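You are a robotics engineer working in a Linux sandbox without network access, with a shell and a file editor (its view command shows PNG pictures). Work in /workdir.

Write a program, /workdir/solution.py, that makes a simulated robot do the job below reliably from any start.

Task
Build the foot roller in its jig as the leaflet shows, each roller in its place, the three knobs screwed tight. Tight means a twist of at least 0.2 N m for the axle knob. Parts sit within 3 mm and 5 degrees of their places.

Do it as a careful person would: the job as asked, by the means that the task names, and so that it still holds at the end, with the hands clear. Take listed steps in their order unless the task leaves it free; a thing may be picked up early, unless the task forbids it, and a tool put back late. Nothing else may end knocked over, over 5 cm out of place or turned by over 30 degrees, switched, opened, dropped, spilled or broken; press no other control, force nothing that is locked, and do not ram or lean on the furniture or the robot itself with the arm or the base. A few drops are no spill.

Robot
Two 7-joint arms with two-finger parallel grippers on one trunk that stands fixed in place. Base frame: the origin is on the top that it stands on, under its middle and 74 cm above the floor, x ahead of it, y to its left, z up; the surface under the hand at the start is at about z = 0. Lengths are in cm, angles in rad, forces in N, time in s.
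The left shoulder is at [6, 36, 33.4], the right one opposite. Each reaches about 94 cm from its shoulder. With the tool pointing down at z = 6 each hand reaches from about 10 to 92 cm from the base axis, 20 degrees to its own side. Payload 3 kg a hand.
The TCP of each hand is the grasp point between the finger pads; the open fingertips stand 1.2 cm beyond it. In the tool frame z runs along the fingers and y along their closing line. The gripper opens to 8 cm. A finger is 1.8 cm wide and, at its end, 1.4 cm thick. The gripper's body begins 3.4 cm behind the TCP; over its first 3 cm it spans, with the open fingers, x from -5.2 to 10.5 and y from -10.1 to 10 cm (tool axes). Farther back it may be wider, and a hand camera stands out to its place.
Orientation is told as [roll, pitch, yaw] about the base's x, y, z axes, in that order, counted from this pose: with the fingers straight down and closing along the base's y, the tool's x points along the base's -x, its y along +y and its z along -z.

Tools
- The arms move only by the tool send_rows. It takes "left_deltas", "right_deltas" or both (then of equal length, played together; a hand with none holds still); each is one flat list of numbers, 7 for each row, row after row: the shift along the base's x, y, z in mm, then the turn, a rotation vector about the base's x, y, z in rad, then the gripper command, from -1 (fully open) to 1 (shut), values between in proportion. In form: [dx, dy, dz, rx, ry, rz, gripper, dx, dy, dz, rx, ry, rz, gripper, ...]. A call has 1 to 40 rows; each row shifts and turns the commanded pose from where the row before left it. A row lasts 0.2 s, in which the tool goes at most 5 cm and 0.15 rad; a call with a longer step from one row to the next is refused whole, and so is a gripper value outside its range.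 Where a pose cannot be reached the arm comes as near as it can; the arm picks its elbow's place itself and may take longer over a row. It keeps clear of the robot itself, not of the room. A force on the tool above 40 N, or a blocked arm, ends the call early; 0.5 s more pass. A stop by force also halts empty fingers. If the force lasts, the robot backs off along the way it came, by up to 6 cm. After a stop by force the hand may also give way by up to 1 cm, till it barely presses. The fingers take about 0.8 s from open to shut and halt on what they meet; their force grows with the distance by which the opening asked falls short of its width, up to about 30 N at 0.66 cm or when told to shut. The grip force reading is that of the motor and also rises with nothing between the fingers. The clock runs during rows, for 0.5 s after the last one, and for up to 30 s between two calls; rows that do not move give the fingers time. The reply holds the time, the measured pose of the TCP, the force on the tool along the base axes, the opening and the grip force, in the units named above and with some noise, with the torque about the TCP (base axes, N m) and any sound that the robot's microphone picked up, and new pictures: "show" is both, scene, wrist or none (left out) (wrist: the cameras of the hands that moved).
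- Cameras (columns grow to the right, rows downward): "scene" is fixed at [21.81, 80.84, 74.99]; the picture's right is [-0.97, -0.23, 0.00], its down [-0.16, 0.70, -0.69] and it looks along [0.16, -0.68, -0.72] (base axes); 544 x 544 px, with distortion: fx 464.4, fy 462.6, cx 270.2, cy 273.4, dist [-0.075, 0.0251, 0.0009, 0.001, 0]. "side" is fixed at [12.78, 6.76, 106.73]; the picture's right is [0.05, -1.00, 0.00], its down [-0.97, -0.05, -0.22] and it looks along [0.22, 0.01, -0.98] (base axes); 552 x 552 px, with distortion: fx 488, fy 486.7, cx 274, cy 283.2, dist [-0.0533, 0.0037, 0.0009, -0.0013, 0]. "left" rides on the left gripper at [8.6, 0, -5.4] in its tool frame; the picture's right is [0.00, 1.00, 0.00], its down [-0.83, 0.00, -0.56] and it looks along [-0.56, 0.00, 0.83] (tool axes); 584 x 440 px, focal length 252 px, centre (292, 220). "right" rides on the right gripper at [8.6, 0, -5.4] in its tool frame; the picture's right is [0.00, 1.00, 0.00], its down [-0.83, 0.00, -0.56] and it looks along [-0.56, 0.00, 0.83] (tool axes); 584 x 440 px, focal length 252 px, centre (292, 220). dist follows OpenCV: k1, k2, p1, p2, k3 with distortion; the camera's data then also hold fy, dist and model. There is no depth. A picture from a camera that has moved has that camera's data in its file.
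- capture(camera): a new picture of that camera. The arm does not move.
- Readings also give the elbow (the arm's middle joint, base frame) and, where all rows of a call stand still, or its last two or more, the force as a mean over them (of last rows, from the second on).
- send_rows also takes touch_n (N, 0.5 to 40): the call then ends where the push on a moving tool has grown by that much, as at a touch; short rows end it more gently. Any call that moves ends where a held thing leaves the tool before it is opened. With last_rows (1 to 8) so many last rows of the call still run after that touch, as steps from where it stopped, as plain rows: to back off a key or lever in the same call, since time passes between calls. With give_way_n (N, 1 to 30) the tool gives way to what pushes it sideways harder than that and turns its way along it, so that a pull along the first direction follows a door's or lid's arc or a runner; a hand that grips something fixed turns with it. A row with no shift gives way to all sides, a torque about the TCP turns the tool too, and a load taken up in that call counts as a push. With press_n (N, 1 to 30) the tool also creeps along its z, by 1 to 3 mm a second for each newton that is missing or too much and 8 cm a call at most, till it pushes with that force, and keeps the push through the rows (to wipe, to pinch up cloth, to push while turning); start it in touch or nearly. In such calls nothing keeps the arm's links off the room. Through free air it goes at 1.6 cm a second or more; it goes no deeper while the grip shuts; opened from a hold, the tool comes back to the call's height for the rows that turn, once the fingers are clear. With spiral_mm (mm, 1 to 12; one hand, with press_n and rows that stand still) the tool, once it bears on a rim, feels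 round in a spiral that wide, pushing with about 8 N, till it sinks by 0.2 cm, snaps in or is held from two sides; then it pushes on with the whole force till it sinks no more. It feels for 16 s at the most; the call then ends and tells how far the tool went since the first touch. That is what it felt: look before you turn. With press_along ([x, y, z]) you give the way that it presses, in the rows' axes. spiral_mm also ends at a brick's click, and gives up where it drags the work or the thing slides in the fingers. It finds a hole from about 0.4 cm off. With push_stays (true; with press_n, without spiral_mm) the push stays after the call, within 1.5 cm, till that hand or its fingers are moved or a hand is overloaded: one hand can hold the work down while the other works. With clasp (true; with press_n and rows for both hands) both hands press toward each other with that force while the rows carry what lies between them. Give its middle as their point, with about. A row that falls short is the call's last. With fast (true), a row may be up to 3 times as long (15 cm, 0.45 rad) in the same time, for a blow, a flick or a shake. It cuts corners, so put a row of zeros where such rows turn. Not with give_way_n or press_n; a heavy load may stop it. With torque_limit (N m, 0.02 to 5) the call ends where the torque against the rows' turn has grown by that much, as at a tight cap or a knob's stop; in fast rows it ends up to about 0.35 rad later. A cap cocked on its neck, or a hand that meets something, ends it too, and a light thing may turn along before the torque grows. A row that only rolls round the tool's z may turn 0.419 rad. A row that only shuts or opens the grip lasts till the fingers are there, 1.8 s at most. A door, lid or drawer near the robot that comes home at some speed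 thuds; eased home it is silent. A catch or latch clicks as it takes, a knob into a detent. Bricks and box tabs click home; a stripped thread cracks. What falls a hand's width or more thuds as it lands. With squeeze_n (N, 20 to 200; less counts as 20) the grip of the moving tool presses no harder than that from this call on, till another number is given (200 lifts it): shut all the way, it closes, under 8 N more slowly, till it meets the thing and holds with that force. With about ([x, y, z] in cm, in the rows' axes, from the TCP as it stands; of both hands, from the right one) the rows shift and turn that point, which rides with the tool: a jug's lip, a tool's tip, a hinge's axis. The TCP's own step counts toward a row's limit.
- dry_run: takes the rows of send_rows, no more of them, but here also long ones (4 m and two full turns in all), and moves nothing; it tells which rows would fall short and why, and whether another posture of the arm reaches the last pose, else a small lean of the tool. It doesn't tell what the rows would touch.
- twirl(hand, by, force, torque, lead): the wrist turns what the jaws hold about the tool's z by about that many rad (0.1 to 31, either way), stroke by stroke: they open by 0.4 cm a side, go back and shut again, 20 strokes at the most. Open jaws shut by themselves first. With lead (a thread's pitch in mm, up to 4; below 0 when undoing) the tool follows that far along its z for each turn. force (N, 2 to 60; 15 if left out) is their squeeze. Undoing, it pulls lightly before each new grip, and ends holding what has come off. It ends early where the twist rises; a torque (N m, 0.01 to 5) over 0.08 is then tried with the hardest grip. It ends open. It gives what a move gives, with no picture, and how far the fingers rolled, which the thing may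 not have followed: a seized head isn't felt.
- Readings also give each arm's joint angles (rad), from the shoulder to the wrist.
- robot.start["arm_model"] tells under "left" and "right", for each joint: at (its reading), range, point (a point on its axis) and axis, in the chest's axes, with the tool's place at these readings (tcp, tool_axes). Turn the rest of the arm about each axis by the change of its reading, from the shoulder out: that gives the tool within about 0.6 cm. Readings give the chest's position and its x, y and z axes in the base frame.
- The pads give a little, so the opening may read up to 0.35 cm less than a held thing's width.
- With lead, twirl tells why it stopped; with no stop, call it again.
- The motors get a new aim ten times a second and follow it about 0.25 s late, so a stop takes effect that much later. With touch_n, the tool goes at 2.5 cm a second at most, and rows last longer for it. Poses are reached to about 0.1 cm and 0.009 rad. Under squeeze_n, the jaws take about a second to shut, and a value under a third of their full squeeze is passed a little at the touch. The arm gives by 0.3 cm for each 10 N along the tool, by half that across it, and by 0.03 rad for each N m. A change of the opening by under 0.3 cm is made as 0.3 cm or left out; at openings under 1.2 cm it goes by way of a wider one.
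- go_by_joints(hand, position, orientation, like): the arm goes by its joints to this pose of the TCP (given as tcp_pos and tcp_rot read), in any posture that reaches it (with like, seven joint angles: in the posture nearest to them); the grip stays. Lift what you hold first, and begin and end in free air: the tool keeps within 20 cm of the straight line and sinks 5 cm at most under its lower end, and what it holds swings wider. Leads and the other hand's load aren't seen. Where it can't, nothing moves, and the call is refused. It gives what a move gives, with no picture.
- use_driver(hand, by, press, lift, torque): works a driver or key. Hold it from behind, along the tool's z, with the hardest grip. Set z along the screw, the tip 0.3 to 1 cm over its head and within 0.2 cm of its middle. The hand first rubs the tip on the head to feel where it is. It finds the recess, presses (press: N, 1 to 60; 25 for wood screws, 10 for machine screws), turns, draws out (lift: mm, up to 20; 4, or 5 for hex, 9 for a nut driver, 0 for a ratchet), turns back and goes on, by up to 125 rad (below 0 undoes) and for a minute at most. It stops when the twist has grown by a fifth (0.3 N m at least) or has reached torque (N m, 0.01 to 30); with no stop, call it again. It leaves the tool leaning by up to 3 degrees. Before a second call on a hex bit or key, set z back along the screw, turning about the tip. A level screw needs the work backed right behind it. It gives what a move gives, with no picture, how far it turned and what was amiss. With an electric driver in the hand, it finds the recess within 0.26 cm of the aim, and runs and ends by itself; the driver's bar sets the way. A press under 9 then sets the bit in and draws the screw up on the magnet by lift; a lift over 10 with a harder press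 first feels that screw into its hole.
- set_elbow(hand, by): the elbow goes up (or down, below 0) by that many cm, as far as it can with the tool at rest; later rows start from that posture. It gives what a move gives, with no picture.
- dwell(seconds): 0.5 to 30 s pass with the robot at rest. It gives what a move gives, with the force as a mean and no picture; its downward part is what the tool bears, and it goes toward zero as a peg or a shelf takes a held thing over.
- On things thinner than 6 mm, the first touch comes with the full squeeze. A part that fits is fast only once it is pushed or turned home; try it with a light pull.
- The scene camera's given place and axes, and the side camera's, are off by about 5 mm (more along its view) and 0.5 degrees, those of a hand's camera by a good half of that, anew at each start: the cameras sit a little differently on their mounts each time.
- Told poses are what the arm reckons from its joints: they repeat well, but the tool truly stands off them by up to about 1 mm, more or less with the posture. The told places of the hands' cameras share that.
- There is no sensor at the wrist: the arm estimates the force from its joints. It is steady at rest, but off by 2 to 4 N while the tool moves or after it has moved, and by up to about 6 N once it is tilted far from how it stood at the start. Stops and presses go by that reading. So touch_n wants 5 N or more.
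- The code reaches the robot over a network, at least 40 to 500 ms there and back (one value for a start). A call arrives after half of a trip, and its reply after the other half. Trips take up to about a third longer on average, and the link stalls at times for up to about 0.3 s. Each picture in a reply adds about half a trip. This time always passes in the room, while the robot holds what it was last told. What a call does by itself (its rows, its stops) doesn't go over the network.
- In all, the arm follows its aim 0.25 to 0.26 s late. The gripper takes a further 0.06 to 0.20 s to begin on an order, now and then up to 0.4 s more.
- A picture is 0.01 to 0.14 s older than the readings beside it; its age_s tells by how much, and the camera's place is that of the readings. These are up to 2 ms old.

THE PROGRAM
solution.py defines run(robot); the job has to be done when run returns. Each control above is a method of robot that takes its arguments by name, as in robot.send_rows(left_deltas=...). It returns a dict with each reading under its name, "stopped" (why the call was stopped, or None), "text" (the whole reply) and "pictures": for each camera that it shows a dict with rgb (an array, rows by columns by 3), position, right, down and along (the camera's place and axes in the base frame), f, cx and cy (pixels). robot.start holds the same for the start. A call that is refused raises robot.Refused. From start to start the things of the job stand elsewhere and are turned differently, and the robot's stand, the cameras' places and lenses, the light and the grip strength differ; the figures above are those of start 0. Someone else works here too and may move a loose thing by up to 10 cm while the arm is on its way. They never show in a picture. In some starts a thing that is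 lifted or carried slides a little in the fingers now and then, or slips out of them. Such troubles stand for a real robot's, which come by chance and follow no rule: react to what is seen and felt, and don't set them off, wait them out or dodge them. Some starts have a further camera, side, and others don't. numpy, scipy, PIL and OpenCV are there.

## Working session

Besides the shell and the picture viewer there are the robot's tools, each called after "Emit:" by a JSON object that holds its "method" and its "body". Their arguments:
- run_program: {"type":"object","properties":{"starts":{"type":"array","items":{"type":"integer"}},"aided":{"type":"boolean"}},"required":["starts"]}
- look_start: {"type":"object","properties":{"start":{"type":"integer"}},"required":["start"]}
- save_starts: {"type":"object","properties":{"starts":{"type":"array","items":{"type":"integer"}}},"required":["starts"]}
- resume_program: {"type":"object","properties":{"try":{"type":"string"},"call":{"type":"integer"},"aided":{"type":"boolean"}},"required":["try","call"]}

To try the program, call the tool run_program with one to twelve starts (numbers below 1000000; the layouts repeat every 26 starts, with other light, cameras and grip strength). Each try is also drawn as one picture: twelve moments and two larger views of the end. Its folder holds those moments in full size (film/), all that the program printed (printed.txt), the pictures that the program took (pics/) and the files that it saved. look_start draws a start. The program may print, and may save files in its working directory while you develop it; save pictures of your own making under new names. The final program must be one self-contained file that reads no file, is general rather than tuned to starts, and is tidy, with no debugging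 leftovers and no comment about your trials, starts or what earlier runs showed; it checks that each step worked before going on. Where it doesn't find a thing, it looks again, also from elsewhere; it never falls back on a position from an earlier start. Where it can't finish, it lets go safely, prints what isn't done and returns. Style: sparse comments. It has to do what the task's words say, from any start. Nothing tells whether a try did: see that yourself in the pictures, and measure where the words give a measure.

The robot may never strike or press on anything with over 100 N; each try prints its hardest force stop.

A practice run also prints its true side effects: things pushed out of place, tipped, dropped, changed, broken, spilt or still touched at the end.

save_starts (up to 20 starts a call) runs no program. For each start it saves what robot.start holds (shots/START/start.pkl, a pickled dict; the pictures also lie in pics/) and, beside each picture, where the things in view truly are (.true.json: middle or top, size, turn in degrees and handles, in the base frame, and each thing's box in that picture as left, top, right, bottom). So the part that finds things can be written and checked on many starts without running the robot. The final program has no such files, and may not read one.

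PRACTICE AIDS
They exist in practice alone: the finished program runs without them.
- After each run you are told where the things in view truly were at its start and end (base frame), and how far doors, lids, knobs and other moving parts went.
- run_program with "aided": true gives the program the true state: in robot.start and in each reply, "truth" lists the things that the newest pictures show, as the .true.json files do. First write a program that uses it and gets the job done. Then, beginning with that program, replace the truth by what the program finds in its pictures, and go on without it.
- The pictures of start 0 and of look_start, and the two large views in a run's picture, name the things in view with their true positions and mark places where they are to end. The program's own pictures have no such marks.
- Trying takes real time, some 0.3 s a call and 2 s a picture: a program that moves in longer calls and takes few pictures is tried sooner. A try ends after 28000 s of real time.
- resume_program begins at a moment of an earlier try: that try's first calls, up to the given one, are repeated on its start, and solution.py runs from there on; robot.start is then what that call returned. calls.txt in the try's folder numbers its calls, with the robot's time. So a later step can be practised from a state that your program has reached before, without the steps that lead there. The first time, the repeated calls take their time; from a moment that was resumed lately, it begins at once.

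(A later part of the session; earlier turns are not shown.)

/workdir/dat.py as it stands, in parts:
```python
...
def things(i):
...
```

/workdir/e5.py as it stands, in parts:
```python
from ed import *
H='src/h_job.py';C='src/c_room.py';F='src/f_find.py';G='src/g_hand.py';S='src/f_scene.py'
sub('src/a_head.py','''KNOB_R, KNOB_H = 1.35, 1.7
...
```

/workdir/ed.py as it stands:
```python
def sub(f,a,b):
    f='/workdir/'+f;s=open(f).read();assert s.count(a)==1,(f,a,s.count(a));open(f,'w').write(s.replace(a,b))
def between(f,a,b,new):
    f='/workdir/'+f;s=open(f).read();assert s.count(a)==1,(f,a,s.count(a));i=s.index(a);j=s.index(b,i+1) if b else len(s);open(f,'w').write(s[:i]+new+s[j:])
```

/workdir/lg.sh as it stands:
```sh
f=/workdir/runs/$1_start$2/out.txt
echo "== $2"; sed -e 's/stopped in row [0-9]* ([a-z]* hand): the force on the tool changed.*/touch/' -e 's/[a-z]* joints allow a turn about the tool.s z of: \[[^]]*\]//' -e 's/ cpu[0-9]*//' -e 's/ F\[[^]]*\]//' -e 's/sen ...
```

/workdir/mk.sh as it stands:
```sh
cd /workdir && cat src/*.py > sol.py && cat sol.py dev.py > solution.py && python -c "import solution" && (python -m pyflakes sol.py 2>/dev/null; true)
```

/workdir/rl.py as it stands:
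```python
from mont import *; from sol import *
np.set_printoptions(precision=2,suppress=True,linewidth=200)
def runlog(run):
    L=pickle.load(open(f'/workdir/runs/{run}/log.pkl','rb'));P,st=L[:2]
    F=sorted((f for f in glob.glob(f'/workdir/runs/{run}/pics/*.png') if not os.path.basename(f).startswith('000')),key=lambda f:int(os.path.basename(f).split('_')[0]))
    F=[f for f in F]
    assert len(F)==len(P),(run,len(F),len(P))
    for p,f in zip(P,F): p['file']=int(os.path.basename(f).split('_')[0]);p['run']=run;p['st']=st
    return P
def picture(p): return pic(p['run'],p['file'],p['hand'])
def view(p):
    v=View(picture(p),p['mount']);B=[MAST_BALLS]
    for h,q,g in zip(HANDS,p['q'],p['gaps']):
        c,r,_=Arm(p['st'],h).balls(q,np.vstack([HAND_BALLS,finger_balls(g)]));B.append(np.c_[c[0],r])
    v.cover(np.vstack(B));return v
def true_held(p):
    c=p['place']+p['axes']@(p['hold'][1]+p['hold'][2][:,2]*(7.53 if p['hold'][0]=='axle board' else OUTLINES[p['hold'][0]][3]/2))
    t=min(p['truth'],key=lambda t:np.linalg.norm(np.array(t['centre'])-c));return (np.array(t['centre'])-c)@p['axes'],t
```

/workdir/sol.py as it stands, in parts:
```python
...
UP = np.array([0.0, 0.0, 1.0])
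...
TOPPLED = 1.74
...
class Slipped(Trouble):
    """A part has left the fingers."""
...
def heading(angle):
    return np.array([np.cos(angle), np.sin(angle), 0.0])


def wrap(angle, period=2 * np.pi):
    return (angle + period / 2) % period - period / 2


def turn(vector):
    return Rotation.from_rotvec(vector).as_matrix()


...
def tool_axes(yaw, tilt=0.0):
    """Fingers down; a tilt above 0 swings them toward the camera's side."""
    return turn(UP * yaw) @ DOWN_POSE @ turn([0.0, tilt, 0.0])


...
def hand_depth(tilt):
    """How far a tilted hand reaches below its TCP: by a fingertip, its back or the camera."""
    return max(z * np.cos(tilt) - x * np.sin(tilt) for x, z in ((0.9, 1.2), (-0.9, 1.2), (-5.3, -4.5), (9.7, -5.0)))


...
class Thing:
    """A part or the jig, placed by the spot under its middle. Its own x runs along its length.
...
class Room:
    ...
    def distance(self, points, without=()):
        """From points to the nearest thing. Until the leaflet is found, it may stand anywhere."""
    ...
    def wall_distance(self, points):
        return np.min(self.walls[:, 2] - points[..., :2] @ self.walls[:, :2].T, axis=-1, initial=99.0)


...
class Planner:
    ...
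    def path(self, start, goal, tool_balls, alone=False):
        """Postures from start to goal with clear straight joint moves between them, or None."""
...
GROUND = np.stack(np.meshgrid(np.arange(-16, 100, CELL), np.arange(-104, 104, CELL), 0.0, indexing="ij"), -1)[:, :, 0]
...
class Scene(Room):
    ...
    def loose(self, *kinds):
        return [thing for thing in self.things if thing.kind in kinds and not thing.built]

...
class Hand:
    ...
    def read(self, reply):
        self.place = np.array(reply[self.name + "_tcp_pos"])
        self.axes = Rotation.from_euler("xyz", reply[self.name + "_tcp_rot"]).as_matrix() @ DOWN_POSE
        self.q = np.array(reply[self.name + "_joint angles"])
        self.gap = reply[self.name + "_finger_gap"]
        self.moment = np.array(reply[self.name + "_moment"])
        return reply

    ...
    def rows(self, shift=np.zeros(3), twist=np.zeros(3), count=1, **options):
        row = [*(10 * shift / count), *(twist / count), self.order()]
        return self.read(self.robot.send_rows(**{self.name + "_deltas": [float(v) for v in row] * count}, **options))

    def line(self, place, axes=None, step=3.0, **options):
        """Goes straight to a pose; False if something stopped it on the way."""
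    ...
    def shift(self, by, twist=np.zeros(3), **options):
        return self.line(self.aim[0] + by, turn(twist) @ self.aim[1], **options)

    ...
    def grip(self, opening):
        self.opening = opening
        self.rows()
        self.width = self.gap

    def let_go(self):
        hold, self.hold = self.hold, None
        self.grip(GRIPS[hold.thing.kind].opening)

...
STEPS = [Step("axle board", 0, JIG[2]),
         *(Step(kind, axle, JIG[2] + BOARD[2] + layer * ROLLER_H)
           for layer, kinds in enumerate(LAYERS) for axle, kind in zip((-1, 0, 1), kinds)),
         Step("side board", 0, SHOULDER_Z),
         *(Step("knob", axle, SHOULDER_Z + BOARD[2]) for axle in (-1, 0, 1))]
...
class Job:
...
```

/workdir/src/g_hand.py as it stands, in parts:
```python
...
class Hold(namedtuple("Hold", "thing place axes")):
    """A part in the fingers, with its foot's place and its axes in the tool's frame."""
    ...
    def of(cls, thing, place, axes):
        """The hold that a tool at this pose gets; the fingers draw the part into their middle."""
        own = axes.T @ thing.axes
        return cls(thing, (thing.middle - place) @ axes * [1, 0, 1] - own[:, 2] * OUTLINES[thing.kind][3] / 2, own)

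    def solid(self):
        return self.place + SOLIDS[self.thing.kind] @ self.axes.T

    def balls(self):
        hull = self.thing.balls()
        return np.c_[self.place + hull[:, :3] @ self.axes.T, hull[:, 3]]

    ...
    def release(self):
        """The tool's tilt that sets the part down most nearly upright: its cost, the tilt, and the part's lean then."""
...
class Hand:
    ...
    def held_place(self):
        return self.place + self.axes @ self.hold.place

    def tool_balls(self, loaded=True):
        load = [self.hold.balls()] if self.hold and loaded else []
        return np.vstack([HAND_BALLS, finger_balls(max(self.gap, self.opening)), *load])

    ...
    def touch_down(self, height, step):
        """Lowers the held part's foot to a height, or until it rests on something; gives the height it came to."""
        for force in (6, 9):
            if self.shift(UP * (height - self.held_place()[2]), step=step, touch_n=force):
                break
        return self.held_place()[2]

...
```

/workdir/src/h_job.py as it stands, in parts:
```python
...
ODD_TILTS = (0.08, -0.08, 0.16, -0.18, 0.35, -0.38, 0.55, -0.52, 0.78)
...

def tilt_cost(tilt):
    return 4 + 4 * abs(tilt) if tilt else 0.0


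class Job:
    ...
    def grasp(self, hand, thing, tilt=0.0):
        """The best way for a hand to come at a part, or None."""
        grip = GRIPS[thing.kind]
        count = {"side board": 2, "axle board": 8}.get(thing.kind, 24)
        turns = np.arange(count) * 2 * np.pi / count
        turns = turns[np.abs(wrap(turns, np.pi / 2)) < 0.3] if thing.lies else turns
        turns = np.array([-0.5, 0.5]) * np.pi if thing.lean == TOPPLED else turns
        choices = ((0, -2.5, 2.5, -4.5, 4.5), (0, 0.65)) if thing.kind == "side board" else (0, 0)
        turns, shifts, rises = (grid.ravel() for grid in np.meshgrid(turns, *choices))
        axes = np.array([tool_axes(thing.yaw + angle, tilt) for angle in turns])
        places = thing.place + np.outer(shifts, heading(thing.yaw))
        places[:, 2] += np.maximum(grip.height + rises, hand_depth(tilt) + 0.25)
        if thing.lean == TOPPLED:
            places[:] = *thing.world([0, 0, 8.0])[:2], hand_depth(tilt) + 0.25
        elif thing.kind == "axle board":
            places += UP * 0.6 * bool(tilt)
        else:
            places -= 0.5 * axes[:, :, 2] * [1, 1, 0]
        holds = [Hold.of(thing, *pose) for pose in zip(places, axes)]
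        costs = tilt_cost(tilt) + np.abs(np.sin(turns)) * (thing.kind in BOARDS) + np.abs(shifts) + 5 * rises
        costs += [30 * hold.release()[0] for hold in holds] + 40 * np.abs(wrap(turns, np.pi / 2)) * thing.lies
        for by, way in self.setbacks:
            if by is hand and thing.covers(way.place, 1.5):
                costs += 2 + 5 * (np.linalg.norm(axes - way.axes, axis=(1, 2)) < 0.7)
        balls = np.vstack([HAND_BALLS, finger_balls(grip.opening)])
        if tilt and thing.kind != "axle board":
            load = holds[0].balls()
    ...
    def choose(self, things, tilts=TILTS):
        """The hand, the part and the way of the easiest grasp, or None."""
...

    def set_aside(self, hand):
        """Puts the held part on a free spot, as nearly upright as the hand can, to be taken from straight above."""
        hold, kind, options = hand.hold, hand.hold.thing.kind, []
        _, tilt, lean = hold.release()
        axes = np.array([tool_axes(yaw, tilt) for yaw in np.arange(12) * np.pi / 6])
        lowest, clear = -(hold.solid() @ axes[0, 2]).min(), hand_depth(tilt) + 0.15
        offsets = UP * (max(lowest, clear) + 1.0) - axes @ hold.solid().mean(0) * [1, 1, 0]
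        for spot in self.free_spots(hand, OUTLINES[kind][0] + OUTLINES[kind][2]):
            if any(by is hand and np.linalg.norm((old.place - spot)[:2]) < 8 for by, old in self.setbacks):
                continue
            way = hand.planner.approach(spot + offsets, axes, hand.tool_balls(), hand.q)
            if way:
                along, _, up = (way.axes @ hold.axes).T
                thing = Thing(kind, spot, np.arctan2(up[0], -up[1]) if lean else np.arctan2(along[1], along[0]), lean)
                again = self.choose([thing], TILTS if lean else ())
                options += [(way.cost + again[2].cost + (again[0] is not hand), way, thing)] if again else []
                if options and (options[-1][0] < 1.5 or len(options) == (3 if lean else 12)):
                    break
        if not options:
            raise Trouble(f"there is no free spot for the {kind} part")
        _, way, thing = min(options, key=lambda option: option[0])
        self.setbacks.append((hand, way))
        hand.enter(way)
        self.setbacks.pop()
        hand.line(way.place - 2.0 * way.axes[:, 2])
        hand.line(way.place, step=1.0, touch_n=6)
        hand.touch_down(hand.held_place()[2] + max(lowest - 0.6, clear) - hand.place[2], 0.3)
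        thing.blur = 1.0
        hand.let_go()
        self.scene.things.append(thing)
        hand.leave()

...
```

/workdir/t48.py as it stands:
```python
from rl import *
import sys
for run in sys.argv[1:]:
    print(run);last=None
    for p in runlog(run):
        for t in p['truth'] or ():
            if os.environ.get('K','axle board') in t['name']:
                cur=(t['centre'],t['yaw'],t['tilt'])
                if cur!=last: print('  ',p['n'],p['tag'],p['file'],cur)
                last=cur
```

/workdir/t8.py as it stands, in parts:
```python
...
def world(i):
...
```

```bash
cd /workdir && python3 - <<'E'
from ed import *
H='src/h_job.py'
sub(H,'''    def set_aside(self, hand):
        """Puts the held part on a free spot, as nearly upright as the hand can, to be taken from straight above."""
        hold, kind, options = hand.hold, hand.hold.thing.kind, []
        _, tilt, lean = hold.release()
        axes = np.array([tool_axes(yaw, tilt) for yaw in np.arange(12) * np.pi / 6])
        lowest, clear = -(hold.solid() @ axes[0, 2]).min(), hand_depth(tilt) + 0.15
        offsets = UP * (max(lowest, clear) + 1.0) - axes @ hold.solid().mean(0) * [1, 1, 0]
''','''    def resting_place(self, hand):
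        """A way to a free spot, and the held part there: as upright as can be, and easy to take again."""
        hold, kind, options = hand.hold, hand.hold.thing.kind, []
        _, tilt, lean = hold.release()
        axes = np.array([tool_axes(yaw, tilt) for yaw in np.arange(12) * np.pi / 6])
        height = max(hold.depth(axes[0]), hand_depth(tilt) + 0.15) + 1.0
        offsets = UP * height - axes @ hold.solid().mean(0) * [1, 1, 0]
''')
sub(H,'''        _, way, thing = min(options, key=lambda option: option[0])
        self.setbacks.append((hand, way))
''','''        return min(options, key=lambda option: option[0])[1:]

    def set_aside(self, hand):
        way, thing = self.resting_place(hand)
        lowest = max(hand.hold.depth(way.axes) - 0.6, hand_depth(hand.hold.release()[1]) + 0.15)
        self.setbacks.append((hand, way))
''')
sub(H,'''hand.touch_down(hand.held_place()[2] + max(lowest - 0.6, clear) - hand.place[2], 0.3)''','''hand.touch_down(hand.held_place()[2] + lowest - hand.place[2], 0.3)''')
sub('src/g_hand.py','''    def balls(self):
        hull = self.thing.balls()''','''    def depth(self, axes):
        """How far the part reaches below the TCP of a tool with these axes."""
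        return -(self.solid() @ axes[2]).min()

    def balls(self):
        hull = self.thing.balls()''')
E
sh mk.sh; cat > t57.py <<'E'
from t8 import *
import sys
def one(a):
    i,seed=a;J=world(i);S=J.scene;rng=np.random.default_rng(seed);out=[]
    ab=S.loose('axle board')[0];S.things.remove(ab);base=list(S.things)
    S.table=(S.wall_distance(GROUND)>3)&(S.distance((GROUND+UP*0.3).reshape(-1,3)).reshape(GROUND.shape[:2])>0)&(GROUND[...,0]>-5)
    for h in J.hands: S.table&=np.linalg.norm(GROUND[...,:2]-h.arm.shoulder[:2],axis=2)>10
    for k in range(3):
        S.things=list(base)
        for _ in range(300):
            p=ab.place+(S.jig.place-ab.place)*rng.uniform(0,0.5)+[*rng.normal(0,6,2),0];t=Thing('axle board',p,rng.uniform(0,6.28),TOPPLED)
            pts=t.world([[x,0,z] for x in (-8,-5.7,-3,0,3,5.7,8) for z in (0,1.5)]+[[x,0,z] for x in (-5.7,0,5.7) for z in (4,7,10,13,15)])*[1,1,0]+UP*0.5
            if S.distance(pts).min()>0.6 and min(np.linalg.norm(pts[:,:2]-h.arm.shoulder[:2],axis=1).min() for h in J.hands)>10: break
        log=f'{i} {p[:2].round()} {t.yaw:.1f}:';t0=time.time();ok=False
        for rep in range(3):
            S.things=base+[t];c=J.choose([t]) or J.choose([t],ODD_TILTS)
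            if not c: log+=' NOGRASP';break
            h,_,w=c;h.hold=Hold.of(t,w.place,w.axes);q0=h.q;h.q=w.postures[-1];S.things=list(base);g=h.gap;h.gap=h.opening=1
            log+=f' {h.name[0]} c{w.cost:.0f} rel{np.round(h.hold.release(),2)}'
            try:
                w2,t=J.resting_place(h);log+=f' -> {t.place[:2]} c{w2.cost:.0f} q4,5 {w2.postures[0][4:6].round(1)}'
                if not h.planner.path(h.q,w2.postures[-1],h.tool_balls(),alone=True): log+=' NOPATH';break
            except Trouble: log+=' NOSPOT';break
            finally: h.hold=None;h.q=q0;h.gap=h.opening=g
            if not t.lean: ok=True;break
        out.append((ok,log+f' {time.time()-t0:.0f}s'))
    return out
if __name__=='__main__':
    R=sum(Pool(2).map(one,[(i,i) for i in range(26)]),[])
    print('\n'.join(l for ok,l in R if not ok));print();print('\n'.join([l for ok,l in R if ok][:14]));print(len(R),sum(ok for ok,l in R))
E
OMP_NUM_THREADS=1 python3 t57.py
```

```text
0 [31. 27.] 4.6: NOGRASP 2s
0 [31. 26.] 4.2: NOGRASP 2s
2 [22. 18.] 4.0: NOGRASP 1s
4 [24. 43.] 6.0: NOGRASP 1s
5 [13. 18.] 2.4: NOGRASP 1s
6 [15. 15.] 5.4: NOGRASP 0s
7 [30. 34.] 3.7: NOGRASP 2s
8 [ 17. -20.] 4.1: l c38 rel[1.11 0.   1.74] NOSPOT 2s
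8 [  4. -16.] 1.3: NOGRASP 1s
8 [  8. -19.] 3.1: l c47 rel[1.11 0.16 1.74] -> [24. 28.] c0 q4,5 [-0.1  0.1] l c19 rel[ 0.32 -1.2   0.  ] NOSPOT 6s
10 [29. 46.] 4.4: NOGRASP 2s
10 [24. 33.] 3.3: NOGRASP 1s
10 [30. 30.] 4.5: NOGRASP 1s
11 [23. 23.] 3.0: NOGRASP 1s
11 [30. 23.] 4.0: r c46 rel[1.11 0.16 1.74] -> [ 46. -42.] c0 q4,5 [-0.4  0.4] r c11 rel[ 0.   -1.09  0.  ] NOSPOT 6s
12 [31. 31.] 4.3: NOGRASP 1s
13 [49. 16.] 4.3: NOGRASP 0s
13 [47. 24.] 6.0: NOGRASP 0s
15 [14. 19.] 4.9: NOGRASP 1s
15 [17. 16.] 1.3: NOGRASP 0s
16 [29. 33.] 3.7: NOGRASP 1s
19 [18.  2.] 5.8: NOGRASP 0s
20 [25. 31.] 3.3: NOGRASP 2s
25 [32. 43.] 4.9: NOGRASP 2s
25 [27. 33.] 3.4: NOGRASP 2s

0 [42. 36.] 1.5: l c17 rel[ 0.32 -1.2   0.  ] -> [40. 70.] c0 q4,5 [0.9 1.5] 1s
1 [28. 12.] 6.0: l c19 rel[ 0.32 -1.2   0.  ] -> [52. 50.] c0 q4,5 [0.9 1.5] 1s
1 [24.  9.] 2.6: l c8 rel[0.   1.29 0.  ] -> [52. 50.] c1 q4,5 [-1.4  1.3] 2s
1 [25. 10.] 3.4: r c12 rel[0.   1.29 0.  ] -> [34. 24.] c1 q4,5 [1.8 1.1] 2s
2 [27. 18.] 4.9: r c20 rel[0.32 1.35 0.  ] -> [ 36. -46.] c2 q4,5 [-1.3  1.4] 5s
2 [28. 23.] 4.7: r c38 rel[1.11 0.   1.74] -> [ 60. -40.] c0 q4,5 [0.  0.4] r c10 rel[0.   1.29 0.  ] -> [ 60. -46.] c1 q4,5 [-1.9  1.2] 6s
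3 [17. -4.] 6.0: l c39 rel[1.11 0.   1.74] -> [52. 22.] c0 q4,5 [-0.   0.4] r c9 rel[0.   1.29 0.  ] -> [ 28. -66.] c1 q4,5 [1.7 1.3] 7s
3 [23.  1.] 4.1: l c39 rel[1.11 0.   1.74] -> [52. 22.] c0 q4,5 [0.  0.2] l c11 rel[ 0.   -1.09  0.  ] -> [52. 22.] c0 q4,5 [1.4 1.1] 4s
3 [24.  7.] 5.3: l c44 rel[1.11 0.25 1.74] -> [52. 22.] c0 q4,5 [-0.8  0.4] l c11 rel[ 0.   -1.09  0.  ] -> [52. 22.] c0 q4,5 [1.4 1.1] 5s
4 [31. 56.] 2.5: l c8 rel[0.   1.29 0.  ] -> [44. 66.] c1 q4,5 [-1.8  1.2] 1s
4 [23. 52.] 3.2: l c8 rel[0.   1.29 0.  ] -> [44. 66.] c1 q4,5 [-1.8  1.2] 2s
5 [16. 14.] 4.4: r c43 rel[1.11 0.08 1.74] -> [ 50. -44.] c0 q4,5 [0.2 0.2] l c7 rel[0.   1.29 0.  ] -> [50. 56.] c1 q4,5 [-2.2  1.2] 5s
5 [21. 12.] 5.0: r c39 rel[1.11 0.   1.74] -> [ 50. -44.] c0 q4,5 [-0.   0.2] r c11 rel[ 0.   -1.09  0.  ] -> [ 60. -38.] c1 q4,5 [2.3 0.8] 5s
6 [23.  5.] 5.4: r c39 rel[1.11 0.   1.74] -> [ 58. -32.] c0 q4,5 [0.  0.4] r c8 rel[0.   1.29 0.  ] -> [18. -4.] c1 q4,5 [0.4 1.7] 9s
78 53
```

```bash
cd /workdir && python3 - <<'E'
from ed import *
H='src/h_job.py'
between(H,'''        count = {"side board": 2''','''        holds = [Hold.of''','''        turns, shifts, rises = (grid.ravel() for grid in np.meshgrid(*grasp_choices(thing)))
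        axes = np.array([tool_axes(thing.yaw + angle, tilt) for angle in turns])
        places = thing.place + np.outer(shifts, heading(thing.yaw))
        places[:, 2] += np.maximum(grip.height + rises, hand_depth(tilt) + 0.25)
        if thing.lean == TOPPLED:
            places = thing.world(np.outer(8 + shifts, UP)) * [1, 1, 0] + UP * (hand_depth(tilt) + 0.25)
        elif thing.kind == "axle board":
            places += UP * 0.6 * bool(tilt)
        else:
            places -= 0.5 * axes[:, :, 2] * [1, 1, 0]
''')
sub(H,'''def tilt_cost(tilt):''','''def grasp_choices(thing):
    """The turns of the hand, its shifts along the part and its rises that a grasp may have."""
    if thing.kind == "side board":
        return (0, np.pi), (0, -2.5, 2.5, -4.5, 4.5), (0, 0.65)
    if thing.lean == TOPPLED:
        return (-np.pi / 2, np.pi / 2), (0, -3, -1.5, 1.5), 0
    turns = np.arange(0, 24, 3 if thing.kind == "axle board" else 1) * np.pi / 12
    return turns[np.abs(wrap(turns, np.pi / 2)) < 0.3] if thing.lies else turns, 0, 0


def tilt_cost(tilt):''')
E
sh mk.sh;OMP_NUM_THREADS=1 python3 t57.py | grep -v '\-> .*s$' ; OMP_NUM_THREADS=1 python3 t57.py | grep NOSPOT
```

```text
4 [24. 43.] 6.0: NOGRASP 2s
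5 [13. 18.] 2.4: NOGRASP 2s
8 [  4. -16.] 1.3: NOGRASP 2s
10 [29. 46.] 4.4: NOGRASP 3s
10 [24. 33.] 3.3: NOGRASP 2s
15 [14. 19.] 4.9: NOGRASP 2s
19 [18.  2.] 5.8: NOGRASP 0s
20 [25. 31.] 3.3: NOGRASP 2s
25 [32. 43.] 4.9: NOGRASP 2s

78 68
11 [30. 23.] 4.0: r c40 rel[1.11 0.   1.74] -> [ 46. -42.] c0 q4,5 [0.  0.2] r c11 rel[ 0.   -1.09  0.  ] NOSPOT 9s
```

```bash
cd /workdir && cp dev_plain.py dev.py && cat >> dev.py <<'E'
_fetch=Job.fetch;_n=[0]
def _fetch2(self,kind):
    hand=_fetch(self,kind);_n[0]+=1
    if _n[0]>1: return hand
    row=(hand.axes@hand.hold.axes)[:,0];side=np.cross(UP,row)
    sg=max((1,-1),key=lambda s:min(self.scene.distance(hand.held_place()*[1,1,0]+UP+np.outer([5,9,13,17],s*side)).min(),6)+0.2*s*side[0])
    hand.shift(UP*(3.0-hand.held_place()[2]))
    hand.shift(sg*side*7,-sg*row*0.6)
    p=hand.held_place();hand.let_go();hand.rows(count=5);hand.shift(UP*10);print('INJECT',p)
    raise Slipped(kind,p)
Job.fetch=_fetch2
del STEPS[1:]
E
sh mk.sh
```

```text
(no output)
```

Emit:
{"method": "run_program", "body": {"starts": [1,3,6,9,14,22], "aided": true}}

```text
start 1: the program ran to its end; ended at 138 s after 99 calls; force stops 0; side effects: none; picture: runs/030_start1/film.png
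truly, at the start (base frame, cm): axle board middle [17.9, 15.1, 7.5], turned -59.0 degrees; side board middle [49.8, 25.0, 0.8], turned 105.0 degrees; fluted roller middle [46.3, -13.5, 1.8], turned -7.0 degrees; studded roller middle [23.8, -36.7, 1.8], turned 169.0 degrees; fluted roller middle [29.2, -48.9, 1.8], turned -49.0 degrees; studded roller middle [56.3, -41.2, 1.8], turned -49.0 degrees; ridged roller middle [25.6, -10.1, 1.8], turned -12.0 degrees; studded roller middle [31.9, -22.9, 1.8], turned 45.0 degrees; fluted roller middle [13.5, -20.3, 1.8], turned 72.0 degrees; studded roller middle [47.1, 2.8, 1.8], turned 177.0 degrees; fluted roller middle [48.6, -47.1, 1.8], turned -143.0 degrees; axle knob middle [13.4, -4.0, 0.9], turned -179.0 degrees; axle knob middle [21.3, -1.1, 0.9], turned 137.0 degrees; axle knob middle [39.0, 11.3, 0.9], turned -114.0 degrees; foot roller leaflet middle [64.9, -9.1, 13.3], turned -95.0 degrees
truly, at the end (base frame, cm): axle board middle [37.5, -4.0, 8.3], turned -90.0 degrees; side board middle [49.8, 25.0, 0.8], turned 105.0 degrees; fluted roller middle [46.3, -13.5, 1.8], turned -7.0 degrees; studded roller middle [23.8, -36.7, 1.8], turned 169.0 degrees; fluted roller middle [29.2, -48.9, 1.8], turned -49.0 degrees; studded roller middle [56.3, -41.2, 1.8], turned -49.0 degrees; ridged roller middle [25.6, -10.1, 1.8], turned -12.0 degrees; studded roller middle [31.9, -22.9, 1.8], turned 45.0 degrees; fluted roller middle [13.5, -20.3, 1.8], turned 72.0 degrees; studded roller middle [47.1, 2.8, 1.8], turned 177.0 degrees; fluted roller middle [48.6, -47.1, 1.8], turned -143.0 degrees; axle knob middle [13.4, -4.0, 0.9], turned -179.0 degrees; axle knob middle [21.3, -1.1, 0.9], turned 137.0 degrees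; axle knob middle [39.0, 11.3, 0.9], turned -114.0 degrees

start 3: the program ran to its end; ended at 172 s after 99 calls; force stops 0; side effects: none; picture: runs/030_start3/film.png
truly, at the start (base frame, cm): axle board middle [16.2, 6.3, 7.5], turned 166.0 degrees; side board middle [38.0, 5.8, 0.8], turned 150.0 degrees; fluted roller middle [19.7, -46.0, 1.8], turned 53.0 degrees; studded roller middle [22.6, -18.2, 1.8], turned -3.0 degrees; fluted roller middle [11.8, -51.8, 1.8], turned -24.0 degrees; studded roller middle [41.4, -41.5, 1.8], turned 104.0 degrees; ridged roller middle [52.3, -50.1, 1.8], turned 62.0 degrees; studded roller middle [32.3, -44.5, 1.8], turned -94.0 degrees; fluted roller middle [22.6, -32.5, 1.8], turned -115.0 degrees; studded roller middle [40.9, -30.4, 1.8], turned 63.0 degrees; fluted roller middle [39.2, -51.0, 1.8], turned 163.0 degrees; axle knob middle [26.7, -24.4, 0.9], turned 145.0 degrees; axle knob middle [48.3, -18.3, 0.9], turned -100.0 degrees; axle knob middle [25.7, -10.6, 0.9], turned 3.0 degrees; foot roller leaflet middle [64.9, -22.1, 13.3], turned -86.0 degrees
truly, at the end (base frame, cm): axle board middle [37.4, -14.1, 8.3], turned -90.0 degrees; side board middle [38.0, 5.8, 0.8], turned 150.0 degrees; fluted roller middle [19.7, -46.0, 1.8], turned 53.0 degrees; studded roller middle [22.6, -18.2, 1.8], turned -3.0 degrees; fluted roller middle [11.8, -51.8, 1.8], turned -24.0 degrees; studded roller middle [41.4, -41.5, 1.8], turned 104.0 degrees; ridged roller middle [52.3, -50.1, 1.8], turned 62.0 degrees; studded roller middle [32.3, -44.5, 1.8], turned -94.0 degrees; fluted roller middle [22.6, -32.5, 1.8], turned -115.0 degrees; studded roller middle [40.9, -30.4, 1.8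], turned 63.0 degrees; fluted roller middle [39.2, -51.0, 1.8], turned 163.0 degrees; axle knob middle [26.7, -24.4, 0.9], turned 145.0 degrees; axle knob middle [48.3, -18.3, 0.9], turned -100.0 degrees; axle knob middle [25.7, -10.6, 0.9], turned 3.0 degrees

start 6: the program ran to its end; ended at 160 s after 107 calls; force stops 0; side effects: none; picture: runs/030_start6/film.png
truly, at the start (base frame, cm): axle board middle [10.3, 23.7, 7.5], turned 15.0 degrees; side board middle [32.8, 34.5, 0.8], turned -113.0 degrees; fluted roller middle [48.0, -43.1, 1.8], turned -136.0 degrees; studded roller middle [43.4, -30.5, 1.8], turned 33.0 degrees; fluted roller middle [41.6, -15.4, 1.8], turned -130.0 degrees; studded roller middle [30.4, 17.7, 1.8], turned -39.0 degrees; ridged roller middle [53.3, -18.6, 1.8], turned 142.0 degrees; studded roller middle [24.0, -33.6, 1.8], turned 43.0 degrees; fluted roller middle [34.6, -34.7, 1.8], turned -54.0 degrees; studded roller middle [29.5, -14.4, 1.8], turned 114.0 degrees; fluted roller middle [45.3, -5.5, 1.8], turned -154.0 degrees; axle knob middle [43.4, 19.4, 0.9], turned -19.0 degrees; axle knob middle [22.5, -16.1, 0.9], turned 81.0 degrees; axle knob middle [33.8, -20.7, 0.9], turned 106.0 degrees; foot roller leaflet middle [61.4, 10.2, 13.3], turned -93.0 degrees
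truly, at the end (base frame, cm): axle board middle [37.4, 1.1, 8.3], turned 90.0 degrees; side board middle [32.8, 34.5, 0.8], turned -113.0 degrees; fluted roller middle [48.0, -43.1, 1.8], turned -136.0 degrees; studded roller middle [43.4, -30.5, 1.8], turned 33.0 degrees; fluted roller middle [41.6, -15.4, 1.8], turned -130.0 degrees; studded roller middle [30.4, 17.7, 1.8], turned -39.0 degrees; ridged roller middle [53.3, -18.6, 1.8], turned 142.0 degrees; studded roller middle [24.0, -33.6, 1.8], turned 43.0 degrees; fluted roller middle [34.6, -34.7, 1.8], turned -54.0 degrees; studded roller middle [29.5, -14.4, 1.8], turned 114.0 degrees; fluted roller middle [24.0, 8.0, 1.8], turned -154.0 degrees; axle knob middle [43.4, 19.4, 0.9], turned -19.0 degrees; axle knob middle [22.5, -16.1, 0.9], turned 81.0 degrees; axle knob middle [33.8, -20.7, 0.9], turned 106.0 degrees

start 9: the program ran to its end; ended at 158 s after 105 calls; force stops 0; side effects: none; picture: runs/030_start9/film.png
truly, at the start (base frame, cm): axle board middle [18.0, 6.2, 7.5], turned 5.0 degrees; side board middle [44.8, -0.2, 0.8], turned 134.0 degrees; fluted roller middle [38.7, -60.2, 1.8], turned -98.0 degrees; studded roller middle [24.9, -18.9, 1.8], turned -129.0 degrees; fluted roller middle [25.3, -64.6, 1.8], turned -96.0 degrees; studded roller middle [53.3, -58.5, 1.8], turned 70.0 degrees; ridged roller middle [25.1, -42.5, 1.8], turned 131.0 degrees; studded roller middle [48.1, -48.0, 1.8], turned 149.0 degrees; fluted roller middle [2.5, -49.7, 1.8], turned 74.0 degrees; studded roller middle [49.8, -25.7, 1.8], turned -56.0 degrees; fluted roller middle [39.0, -42.3, 1.8], turned -120.0 degrees; axle knob middle [18.5, -46.3, 0.9], turned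 -157.0 degrees; axle knob middle [26.2, -50.6, 0.9], turned -163.0 degrees; axle knob middle [36.6, -51.5, 0.9], turned -173.0 degrees; foot roller leaflet middle [65.5, -30.9, 13.3], turned -87.0 degrees
truly, at the end (base frame, cm): axle board middle [37.5, -24.1, 8.3], turned -90.0 degrees; side board middle [44.8, -0.2, 0.8], turned 134.0 degrees; fluted roller middle [38.7, -60.2, 1.8], turned -98.0 degrees; studded roller middle [24.9, -18.9, 1.8], turned -129.0 degrees; fluted roller middle [25.3, -64.6, 1.8], turned -96.0 degrees; studded roller middle [53.3, -58.5, 1.8], turned 70.0 degrees; ridged roller middle [25.1, -42.5, 1.8], turned 131.0 degrees; studded roller middle [48.1, -48.0, 1.8], turned 149.0 degrees; fluted roller middle [2.5, -49.7, 1.8], turned 74.0 degrees; studded roller middle [49.8, -25.7, 1.8], turned -56.0 degrees; fluted roller middle [39.0, -42.3, 1.8], turned -120.0 degrees; axle knob middle [18.5, -46.3, 0.9], turned -157.0 degrees; axle knob middle [26.2, -50.6, 0.9], turned -163.0 degrees; axle knob middle [36.6, -51.5, 0.9], turned -173.0 degrees

start 14: the program ran to its end; ended at 133 s after 90 calls; force stops 0; side effects: none; picture: runs/030_start14/film.png
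truly, at the start (base frame, cm): axle board middle [28.2, 36.0, 7.5], turned -88.0 degrees; side board middle [48.1, 33.1, 0.8], turned 27.0 degrees; fluted roller middle [38.8, -35.4, 1.8], turned 101.0 degrees; studded roller middle [37.2, -26.2, 1.8], turned -52.0 degrees; fluted roller middle [22.7, -38.3, 1.8], turned -4.0 degrees; studded roller middle [23.2, 10.4, 1.8], turned -5.0 degrees; ridged roller middle [29.0, -19.1, 1.8], turned 141.0 degrees; studded roller middle [29.2, -5.7, 1.8], turned 1.0 degrees; fluted roller middle [20.4, -18.5, 1.8], turned -98.0 degrees; studded roller middle [19.3, -27.3, 1.8], turned 16.0 degrees; fluted roller middle [28.6, -30.3, 1.8], turned -66.0 degrees; axle knob middle [21.5, 22.8, 0.9], turned -154.0 degrees; axle knob middle [14.0, 10.5, 0.9], turned -98.0 degrees; axle knob middle [18.3, -4.0, 0.9], turned 103.0 degrees; foot roller leaflet middle [55.0, 0.6, 13.3], turned -88.0 degrees
truly, at the end (base frame, cm): axle board middle [37.5, 6.0, 8.3], turned -90.0 degrees; side board middle [48.1, 33.1, 0.8], turned 27.0 degrees; fluted roller middle [38.8, -35.4, 1.8], turned 101.0 degrees; studded roller middle [37.2, -26.2, 1.8], turned -52.0 degrees; fluted roller middle [22.7, -38.3, 1.8], turned -4.0 degrees; studded roller middle [23.2, 10.4, 1.8], turned -5.0 degrees; ridged roller middle [29.0, -19.1, 1.8], turned 141.0 degrees; studded roller middle [29.2, -5.7, 1.8], turned 1.0 degrees; fluted roller middle [20.4, -18.5, 1.8], turned -98.0 degrees; studded roller middle [19.3, -27.3, 1.8], turned 16.0 degrees; fluted roller middle [28.6, -30.3, 1.8], turned -66.0 degrees; axle knob middle [21.5, 22.8, 0.9], turned -154.0 degrees; axle knob middle [14.0, 10.5, 0.9], turned -98.0 degrees; axle knob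 middle [18.3, -4.0, 0.9], turned 103.0 degrees; foot roller leaflet middle [55.0, 0.6, 13.3], turned -88.0 degrees

start 22: the program ran to its end; ended at 140 s after 87 calls; force stops 0; side effects: none; picture: runs/030_start22/film.png
truly, at the start (base frame, cm): axle board middle [21.7, 27.9, 7.5], turned -81.0 degrees; side board middle [46.1, 24.2, 0.8], turned -103.0 degrees; fluted roller middle [27.1, -3.8, 1.8], turned -99.0 degrees; studded roller middle [38.6, -49.7, 1.8], turned 179.0 degrees; fluted roller middle [23.7, -28.3, 1.8], turned 86.0 degrees; studded roller middle [35.3, -29.0, 1.8], turned 34.0 degrees; ridged roller middle [37.3, -21.2, 1.8], turned -160.0 degrees; studded roller middle [48.4, -3.0, 1.8], turned 14.0 degrees; fluted roller middle [17.0, 1.1, 1.8], turned -23.0 degrees; studded roller middle [5.3, -21.5, 1.8], turned -26.0 degrees; fluted roller middle [49.1, -17.7, 1.8], turned -120.0 degrees; axle knob middle [10.3, 17.4, 0.9], turned -42.0 degrees; axle knob middle [30.3, 13.0, 0.9], turned -133.0 degrees; axle knob middle [15.0, -6.0, 0.9], turned 18.0 degrees; foot roller leaflet middle [66.3, -10.3, 13.3], turned -88.0 degrees
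truly, at the end (base frame, cm): axle board middle [37.5, -3.9, 8.3], turned -90.0 degrees; side board middle [46.1, 24.2, 0.8], turned -103.0 degrees; fluted roller middle [27.1, -3.8, 1.8], turned -99.0 degrees; studded roller middle [38.6, -49.7, 1.8], turned 179.0 degrees; fluted roller middle [23.7, -28.3, 1.8], turned 86.0 degrees; studded roller middle [35.3, -29.0, 1.8], turned 34.0 degrees; ridged roller middle [37.3, -21.2, 1.8], turned -160.0 degrees; studded roller middle [48.4, -3.0, 1.8], turned 14.0 degrees; fluted roller middle [17.0, 1.1, 1.8], turned -23.0 degrees; studded roller middle [5.3, -21.5, 1.8], turned -26.0 degrees; fluted roller middle [49.1, -17.7, 1.8], turned -120.0 degrees; axle knob middle [10.3, 17.4, 0.9], turned -42.0 degrees; axle knob middle [30.3, 13.0, 0.9], turned -133.0 degrees; axle knob middle [15.0, -6.0, 0.9], turned 18.0 degrees
```

```bash
cd /workdir && for s in 1 3 6 9 14 22; do sh lg.sh 030 $s 110 | sed -n '1p;/INJECT/,$p' | grep -v "fit axle\|recover\|is built"; done; python3 t48.py 030_start1 030_start3 030_start6 030_start9 030_start14 030_start22 | grep -v "survey\|view_from\|seat_b" | cut -c1-70
```

```text
== 1
INJECT [18.08 15.3   5.15]
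Trying again: the axle board part slipped out of the fingers.
#67 t98 pic19 take right axle board@[18.57 15.99] cost3.2 tilt0.00 yaw2.1
  #82 pic22 inhand axle board err(tool) [-0.   -0.04  0.02] tilt 0 yaw -90.0 vs 90.2
  #84 {'touch_n': 6} [37.57 -4.03  0.73] gap 0.97 touch
  #85 {'touch_n': 9} [37.56 -4.04  0.73] gap 0.97 touch
  #94 {'touch_n': 6} [37.48 -4.01 17.09] gap 0.0 touch
  #95 {'touch_n': 9} [37.52 -4.01 17.09] gap 0.0 touch
END 99 137.5 16.888336827 low shares []
== 3
INJECT [16.14  6.33  5.1 ]
Trying again: the axle board part slipped out of the fingers.
#61 t113 pic19 take right axle board@[16.54  6.64] cost3.2 tilt0.00 yaw-0.3
  #76 pic22 inhand axle board err(tool) [0.   0.04 0.06] tilt 0 yaw -90.0 vs -90.0
  #78 {'touch_n': 6} [ 37.6  -13.96   1.26] gap 0.95 touch
  #79 {'touch_n': 9} [ 37.62 -13.96   1.25] gap 0.95 touch
  #82 pic23 inhand axle board err(tool) [-0.06  0.05  0.5 ] tilt 0 yaw -90.0 vs -90.0
  #84 {'touch_n': 6} [ 37.43 -14.07   0.7 ] gap 0.95 touch
  #85 {'touch_n': 9} [ 37.43 -14.08   0.69] gap 0.95 touch
  #94 {'touch_n': 6} [ 37.67 -14.    17.14] gap 0.0 touch
  #95 {'touch_n': 9} [ 37.56 -14.02  17.09] gap 0.0 touch
END 99 171.3 17.139006267 low shares []
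== 6
INJECT [12.49 15.39  5.33]
Trying again: the axle board part slipped out of the fingers.
#73 t113 pic18 take right axle board@[13.18 10.71] cost4.4 tilt0.00 yaw0.2
  #90 pic21 inhand axle board err(tool) [-0.16  0.04 -0.01] tilt 0 yaw 90.0 vs 89.5
  #92 {'touch_n': 6} [37.46  1.    0.77] gap 0.97 touch
  #93 {'touch_n': 9} [37.43  1.    0.74] gap 0.97 touch
  #102 {'touch_n': 6} [37.48  1.01 17.12] gap 0.0 touch
  #103 {'touch_n': 9} [37.49  1.02 17.12] gap 0.0 touch
END 107 160.4 20.386317924 low shares []
== 9
INJECT [17.91  6.01  5.05]
Trying again: the axle board part slipped out of the fingers.
#67 t110 pic19 take right axle board@[18.09  5.85] cost3.3 tilt0.00 yaw0.1
  #82 pic22 inhand axle board err(tool) [-0.02  0.07 -0.05] tilt 0 yaw -90.0 vs -89.7
  #84 {'touch_n': 6} [ 37.39 -24.11   1.26] gap 0.95 touch
  #85 {'touch_n': 9} [ 37.37 -24.11   1.29] gap 0.95 touch
  #88 pic23 inhand axle board err(tool) [ 0.05  0.04 -0.1 ] tilt 0 yaw -90.0 vs -89.5
  #90 {'touch_n': 6} [ 37.46 -24.04   0.69] gap 0.95 touch
  #91 {'touch_n': 9} [ 37.46 -24.04   0.69] gap 0.95 touch
  #100 {'touch_n': 6} [ 37.44 -24.12  17.07] gap 0.0 touch
  #101 {'touch_n': 9} [ 37.47 -24.13  17.07] gap 0.0 touch
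END 105 157.7 18.292618033 low shares []
== 14
INJECT [28.3  35.94  3.3 ]
Trying again: the axle board part slipped out of the fingers.
#56 t88 pic16 take right axle board@[28.32 36.04] cost4.2 tilt0.00 yaw1.6
  #73 pic19 inhand axle board err(tool) [-0.02 -0.05  0.03] tilt 0 yaw -90.0 vs 90.1
  #75 {'touch_n': 6} [37.44  6.05  0.68] gap 0.96 touch
  #76 {'touch_n': 9} [37.47  6.04  0.68] gap 0.96 touch
  #85 {'touch_n': 6} [37.49  6.04 17.09] gap 0.0 touch
  #86 {'touch_n': 9} [37.48  6.05 17.09] gap 0.0 touch
END 90 133.3 16.208921032 low shares []
== 22
INJECT [21.81 28.    5.19]
Trying again: the axle board part slipped out of the fingers.
#52 t89 pic16 take right axle board@[22.61 28.3 ] cost3.2 tilt0.00 yaw1.8
  #70 pic19 inhand axle board err(tool) [0.05 0.12 0.52] tilt 1 yaw -89.0 vs 90.0
  #72 {'touch_n': 6} [37.61 -3.92  0.74] gap 0.93 touch
  #73 {'touch_n': 9} [37.62 -3.92  0.71] gap 0.93 touch
  #82 {'touch_n': 6} [37.63 -3.89 17.14] gap 0.0 touch
  #83 {'touch_n': 9} [37.65 -3.89 17.14] gap 0.0 touch
END 87 140.0 17.433907702 low shares []
030_start1
   48 recover 59 ([18.0, 15.3, 7.5], -59.0, 0)
   67 recover 82 ([18.6, 15.9, 7.5], -57.0, 0)
030_start3
   61 recover 78 ([16.5, 6.6, 7.5], 165.0, 0)
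030_start6
   73 recover 92 ([13.4, 10.9, 7.5], 11.0, 0)
030_start9
   67 recover 85 ([18.0, 6.0, 7.5], 5.0, 0)
030_start14
   56 recover 69 ([28.4, 36.0, 7.5], -88.0, 0)
030_start22
   52 recover 66 ([22.7, 28.2, 7.5], -79.0, 0)
```

```bash
cd /workdir && python3 - <<'E'
s=open('dev.py').read()
a=s.index("    hand.shift(UP*(3.0-");b=s.index("    p=hand.held_place()")
s=s[:a]+'''    hand.shift(UP*(5.0-hand.held_place()[2]))
    R=turn(np.cross(UP,sg*side)*1.0);axes=R@hand.axes
    print(hand.line(hand.held_place()-UP*1.0-axes@hand.hold.place,axes))
'''+s[b:]
s=s.replace("hand.let_go();hand.rows(count=5);hand.shift(UP*10)","hand.let_go();hand.rows(count=5);hand.shift(UP*10,-np.cross(UP,sg*side)*1.0)")
open('dev.py','w').write(s)
E
sh mk.sh
```

```text
(no output)
```

Emit:
{"method": "run_program", "body": {"starts": [1,3,9,22], "aided": true}}

```text
start 1: the program ran to its end; ended at 1233 s after 1396 calls; force stops 0; side effects: none; picture: runs/031_start1/film.png
truly, at the start (base frame, cm): axle board middle [17.9, 15.1, 7.5], turned -59.0 degrees; side board middle [49.8, 25.0, 0.8], turned 105.0 degrees; fluted roller middle [46.3, -13.5, 1.8], turned -7.0 degrees; studded roller middle [23.8, -36.7, 1.8], turned 169.0 degrees; fluted roller middle [29.2, -48.9, 1.8], turned -49.0 degrees; studded roller middle [56.3, -41.2, 1.8], turned -49.0 degrees; ridged roller middle [25.6, -10.1, 1.8], turned -12.0 degrees; studded roller middle [31.9, -22.9, 1.8], turned 45.0 degrees; fluted roller middle [13.5, -20.3, 1.8], turned 72.0 degrees; studded roller middle [47.1, 2.8, 1.8], turned 177.0 degrees; fluted roller middle [48.6, -47.1, 1.8], turned -143.0 degrees; axle knob middle [13.4, -4.0, 0.9], turned -179.0 degrees; axle knob middle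 [21.3, -1.1, 0.9], turned 137.0 degrees; axle knob middle [39.0, 11.3, 0.9], turned -114.0 degrees; foot roller leaflet middle [64.9, -9.1, 13.3], turned -95.0 degrees
truly, at the end (base frame, cm): axle board middle [27.0, 20.6, 1.6], turned -59.0 degrees; side board middle [49.8, 25.0, 0.8], turned 105.0 degrees; fluted roller middle [46.3, -13.5, 1.8], turned -7.0 degrees; studded roller middle [23.8, -36.7, 1.8], turned 169.0 degrees; fluted roller middle [29.2, -48.9, 1.8], turned -49.0 degrees; studded roller middle [56.3, -41.2, 1.8], turned -49.0 degrees; ridged roller middle [25.6, -10.1, 1.8], turned -12.0 degrees; studded roller middle [31.9, -22.9, 1.8], turned 45.0 degrees; fluted roller middle [13.5, -20.3, 1.8], turned 72.0 degrees; studded roller middle [47.1, 2.8, 1.8], turned 177.0 degrees; fluted roller middle [48.6, -47.1, 1.8], turned -143.0 degrees; axle knob middle [13.4, -4.0, 0.9], turned -179.0 degrees; axle knob middle [21.3, -1.1, 0.9], turned 137.0 degrees; axle knob middle [39.0, 11.3, 0.9], turned -114.0 degrees

start 3: the program ran to its end; ended at 297 s after 153 calls; force stops 0; side effects: none; picture: runs/031_start3/film.png
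truly, at the start (base frame, cm): axle board middle [16.2, 6.3, 7.5], turned 166.0 degrees; side board middle [38.0, 5.8, 0.8], turned 150.0 degrees; fluted roller middle [19.7, -46.0, 1.8], turned 53.0 degrees; studded roller middle [22.6, -18.2, 1.8], turned -3.0 degrees; fluted roller middle [11.8, -51.8, 1.8], turned -24.0 degrees; studded roller middle [41.4, -41.5, 1.8], turned 104.0 degrees; ridged roller middle [52.3, -50.1, 1.8], turned 62.0 degrees; studded roller middle [32.3, -44.5, 1.8], turned -94.0 degrees; fluted roller middle [22.6, -32.5, 1.8], turned -115.0 degrees; studded roller middle [40.9, -30.4, 1.8], turned 63.0 degrees; fluted roller middle [39.2, -51.0, 1.8], turned 163.0 degrees; axle knob middle [26.7, -24.4, 0.9], turned 145.0 degrees; axle knob middle [48.3, -18.3, 0.9], turned -100.0 degrees; axle knob middle [25.7, -10.6, 0.9], turned 3.0 degrees; foot roller leaflet middle [64.9, -22.1, 13.3], turned -86.0 degrees
truly, at the end (base frame, cm): axle board middle [18.7, 17.0, 1.6], turned 165.0 degrees; side board middle [38.0, 5.8, 0.8], turned 150.0 degrees; fluted roller middle [19.7, -46.0, 1.8], turned 53.0 degrees; studded roller middle [22.6, -18.2, 1.8], turned -3.0 degrees; fluted roller middle [11.8, -51.8, 1.8], turned -24.0 degrees; studded roller middle [41.4, -41.5, 1.8], turned 104.0 degrees; ridged roller middle [52.3, -50.1, 1.8], turned 62.0 degrees; studded roller middle [32.3, -44.5, 1.8], turned -94.0 degrees; fluted roller middle [22.6, -32.5, 1.8], turned -115.0 degrees; studded roller middle [40.9, -30.4, 1.8], turned 63.0 degrees; fluted roller middle [39.2, -51.0, 1.8], turned 163.0 degrees; axle knob middle [26.7, -24.4, 0.9], turned 145.0 degrees; axle knob middle [48.3, -18.3, 0.9], turned -100.0 degrees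; axle knob middle [25.7, -10.6, 0.9], turned 3.0 degrees

start 9: the program ran to its end; ended at 599 s after 322 calls; force stops 0; side effects: none; picture: runs/031_start9/film.png
truly, at the start (base frame, cm): axle board middle [18.0, 6.2, 7.5], turned 5.0 degrees; side board middle [44.8, -0.2, 0.8], turned 134.0 degrees; fluted roller middle [38.7, -60.2, 1.8], turned -98.0 degrees; studded roller middle [24.9, -18.9, 1.8], turned -129.0 degrees; fluted roller middle [25.3, -64.6, 1.8], turned -96.0 degrees; studded roller middle [53.3, -58.5, 1.8], turned 70.0 degrees; ridged roller middle [25.1, -42.5, 1.8], turned 131.0 degrees; studded roller middle [48.1, -48.0, 1.8], turned 149.0 degrees; fluted roller middle [2.5, -49.7, 1.8], turned 74.0 degrees; studded roller middle [49.8, -25.7, 1.8], turned -56.0 degrees; fluted roller middle [39.0, -42.3, 1.8], turned -120.0 degrees; axle knob middle [18.5, -46.3, 0.9], turned -157.0 degrees; axle knob middle [26.2, -50.6, 0.9], turned -163.0 degrees; axle knob middle [36.6, -51.5, 0.9], turned -173.0 degrees; foot roller leaflet middle [65.5, -30.9, 13.3], turned -87.0 degrees
truly, at the end (base frame, cm): axle board middle [19.0, -5.2, 1.6], turned 5.0 degrees; side board middle [44.8, -0.2, 0.8], turned 134.0 degrees; fluted roller middle [38.7, -60.2, 1.8], turned -98.0 degrees; studded roller middle [24.9, -18.9, 1.8], turned -129.0 degrees; fluted roller middle [25.3, -64.6, 1.8], turned -96.0 degrees; studded roller middle [53.3, -58.5, 1.8], turned 70.0 degrees; ridged roller middle [25.1, -42.5, 1.8], turned 131.0 degrees; studded roller middle [48.1, -48.0, 1.8], turned 149.0 degrees; fluted roller middle [2.5, -49.7, 1.8], turned 74.0 degrees; studded roller middle [49.8, -25.7, 1.8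], turned -56.0 degrees; fluted roller middle [39.0, -42.3, 1.8], turned -120.0 degrees; axle knob middle [18.5, -46.3, 0.9], turned -157.0 degrees; axle knob middle [26.2, -50.6, 0.9], turned -163.0 degrees; axle knob middle [36.6, -51.5, 0.9], turned -173.0 degrees

start 22: the program ran to its end; ended at 166 s after 105 calls; force stops 0; side effects: none; picture: runs/031_start22/film.png
truly, at the start (base frame, cm): axle board middle [21.7, 27.9, 7.5], turned -81.0 degrees; side board middle [46.1, 24.2, 0.8], turned -103.0 degrees; fluted roller middle [27.1, -3.8, 1.8], turned -99.0 degrees; studded roller middle [38.6, -49.7, 1.8], turned 179.0 degrees; fluted roller middle [23.7, -28.3, 1.8], turned 86.0 degrees; studded roller middle [35.3, -29.0, 1.8], turned 34.0 degrees; ridged roller middle [37.3, -21.2, 1.8], turned -160.0 degrees; studded roller middle [48.4, -3.0, 1.8], turned 14.0 degrees; fluted roller middle [17.0, 1.1, 1.8], turned -23.0 degrees; studded roller middle [5.3, -21.5, 1.8], turned -26.0 degrees; fluted roller middle [49.1, -17.7, 1.8], turned -120.0 degrees; axle knob middle [10.3, 17.4, 0.9], turned -42.0 degrees; axle knob middle [30.3, 13.0, 0.9], turned -133.0 degrees; axle knob middle [15.0, -6.0, 0.9], turned 18.0 degrees; foot roller leaflet middle [66.3, -10.3, 13.3], turned -88.0 degrees
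truly, at the end (base frame, cm): axle board middle [37.5, -4.1, 8.3], turned -90.0 degrees; side board middle [46.1, 24.2, 0.8], turned -103.0 degrees; fluted roller middle [27.1, -3.8, 1.8], turned -99.0 degrees; studded roller middle [38.6, -49.7, 1.8], turned 179.0 degrees; fluted roller middle [23.7, -28.3, 1.8], turned 86.0 degrees; studded roller middle [35.3, -29.0, 1.8], turned 34.0 degrees; ridged roller middle [37.3, -21.2, 1.8], turned -160.0 degrees; studded roller middle [48.4, -3.0, 1.8], turned 14.0 degrees; fluted roller middle [17.0, 1.1, 1.8], turned -23.0 degrees; studded roller middle [5.3, -21.5, 1.8], turned -26.0 degrees; fluted roller middle [49.1, -17.7, 1.8], turned -120.0 degrees; axle knob middle [10.3, 17.4, 0.9], turned -42.0 degrees; axle knob middle [30.3, 13.0, 0.9], turned -133.0 degrees; axle knob middle [15.0, -6.0, 0.9], turned 18.0 degrees; foot roller leaflet middle [66.3, -10.3, 13.3], turned -88.0 degrees
```

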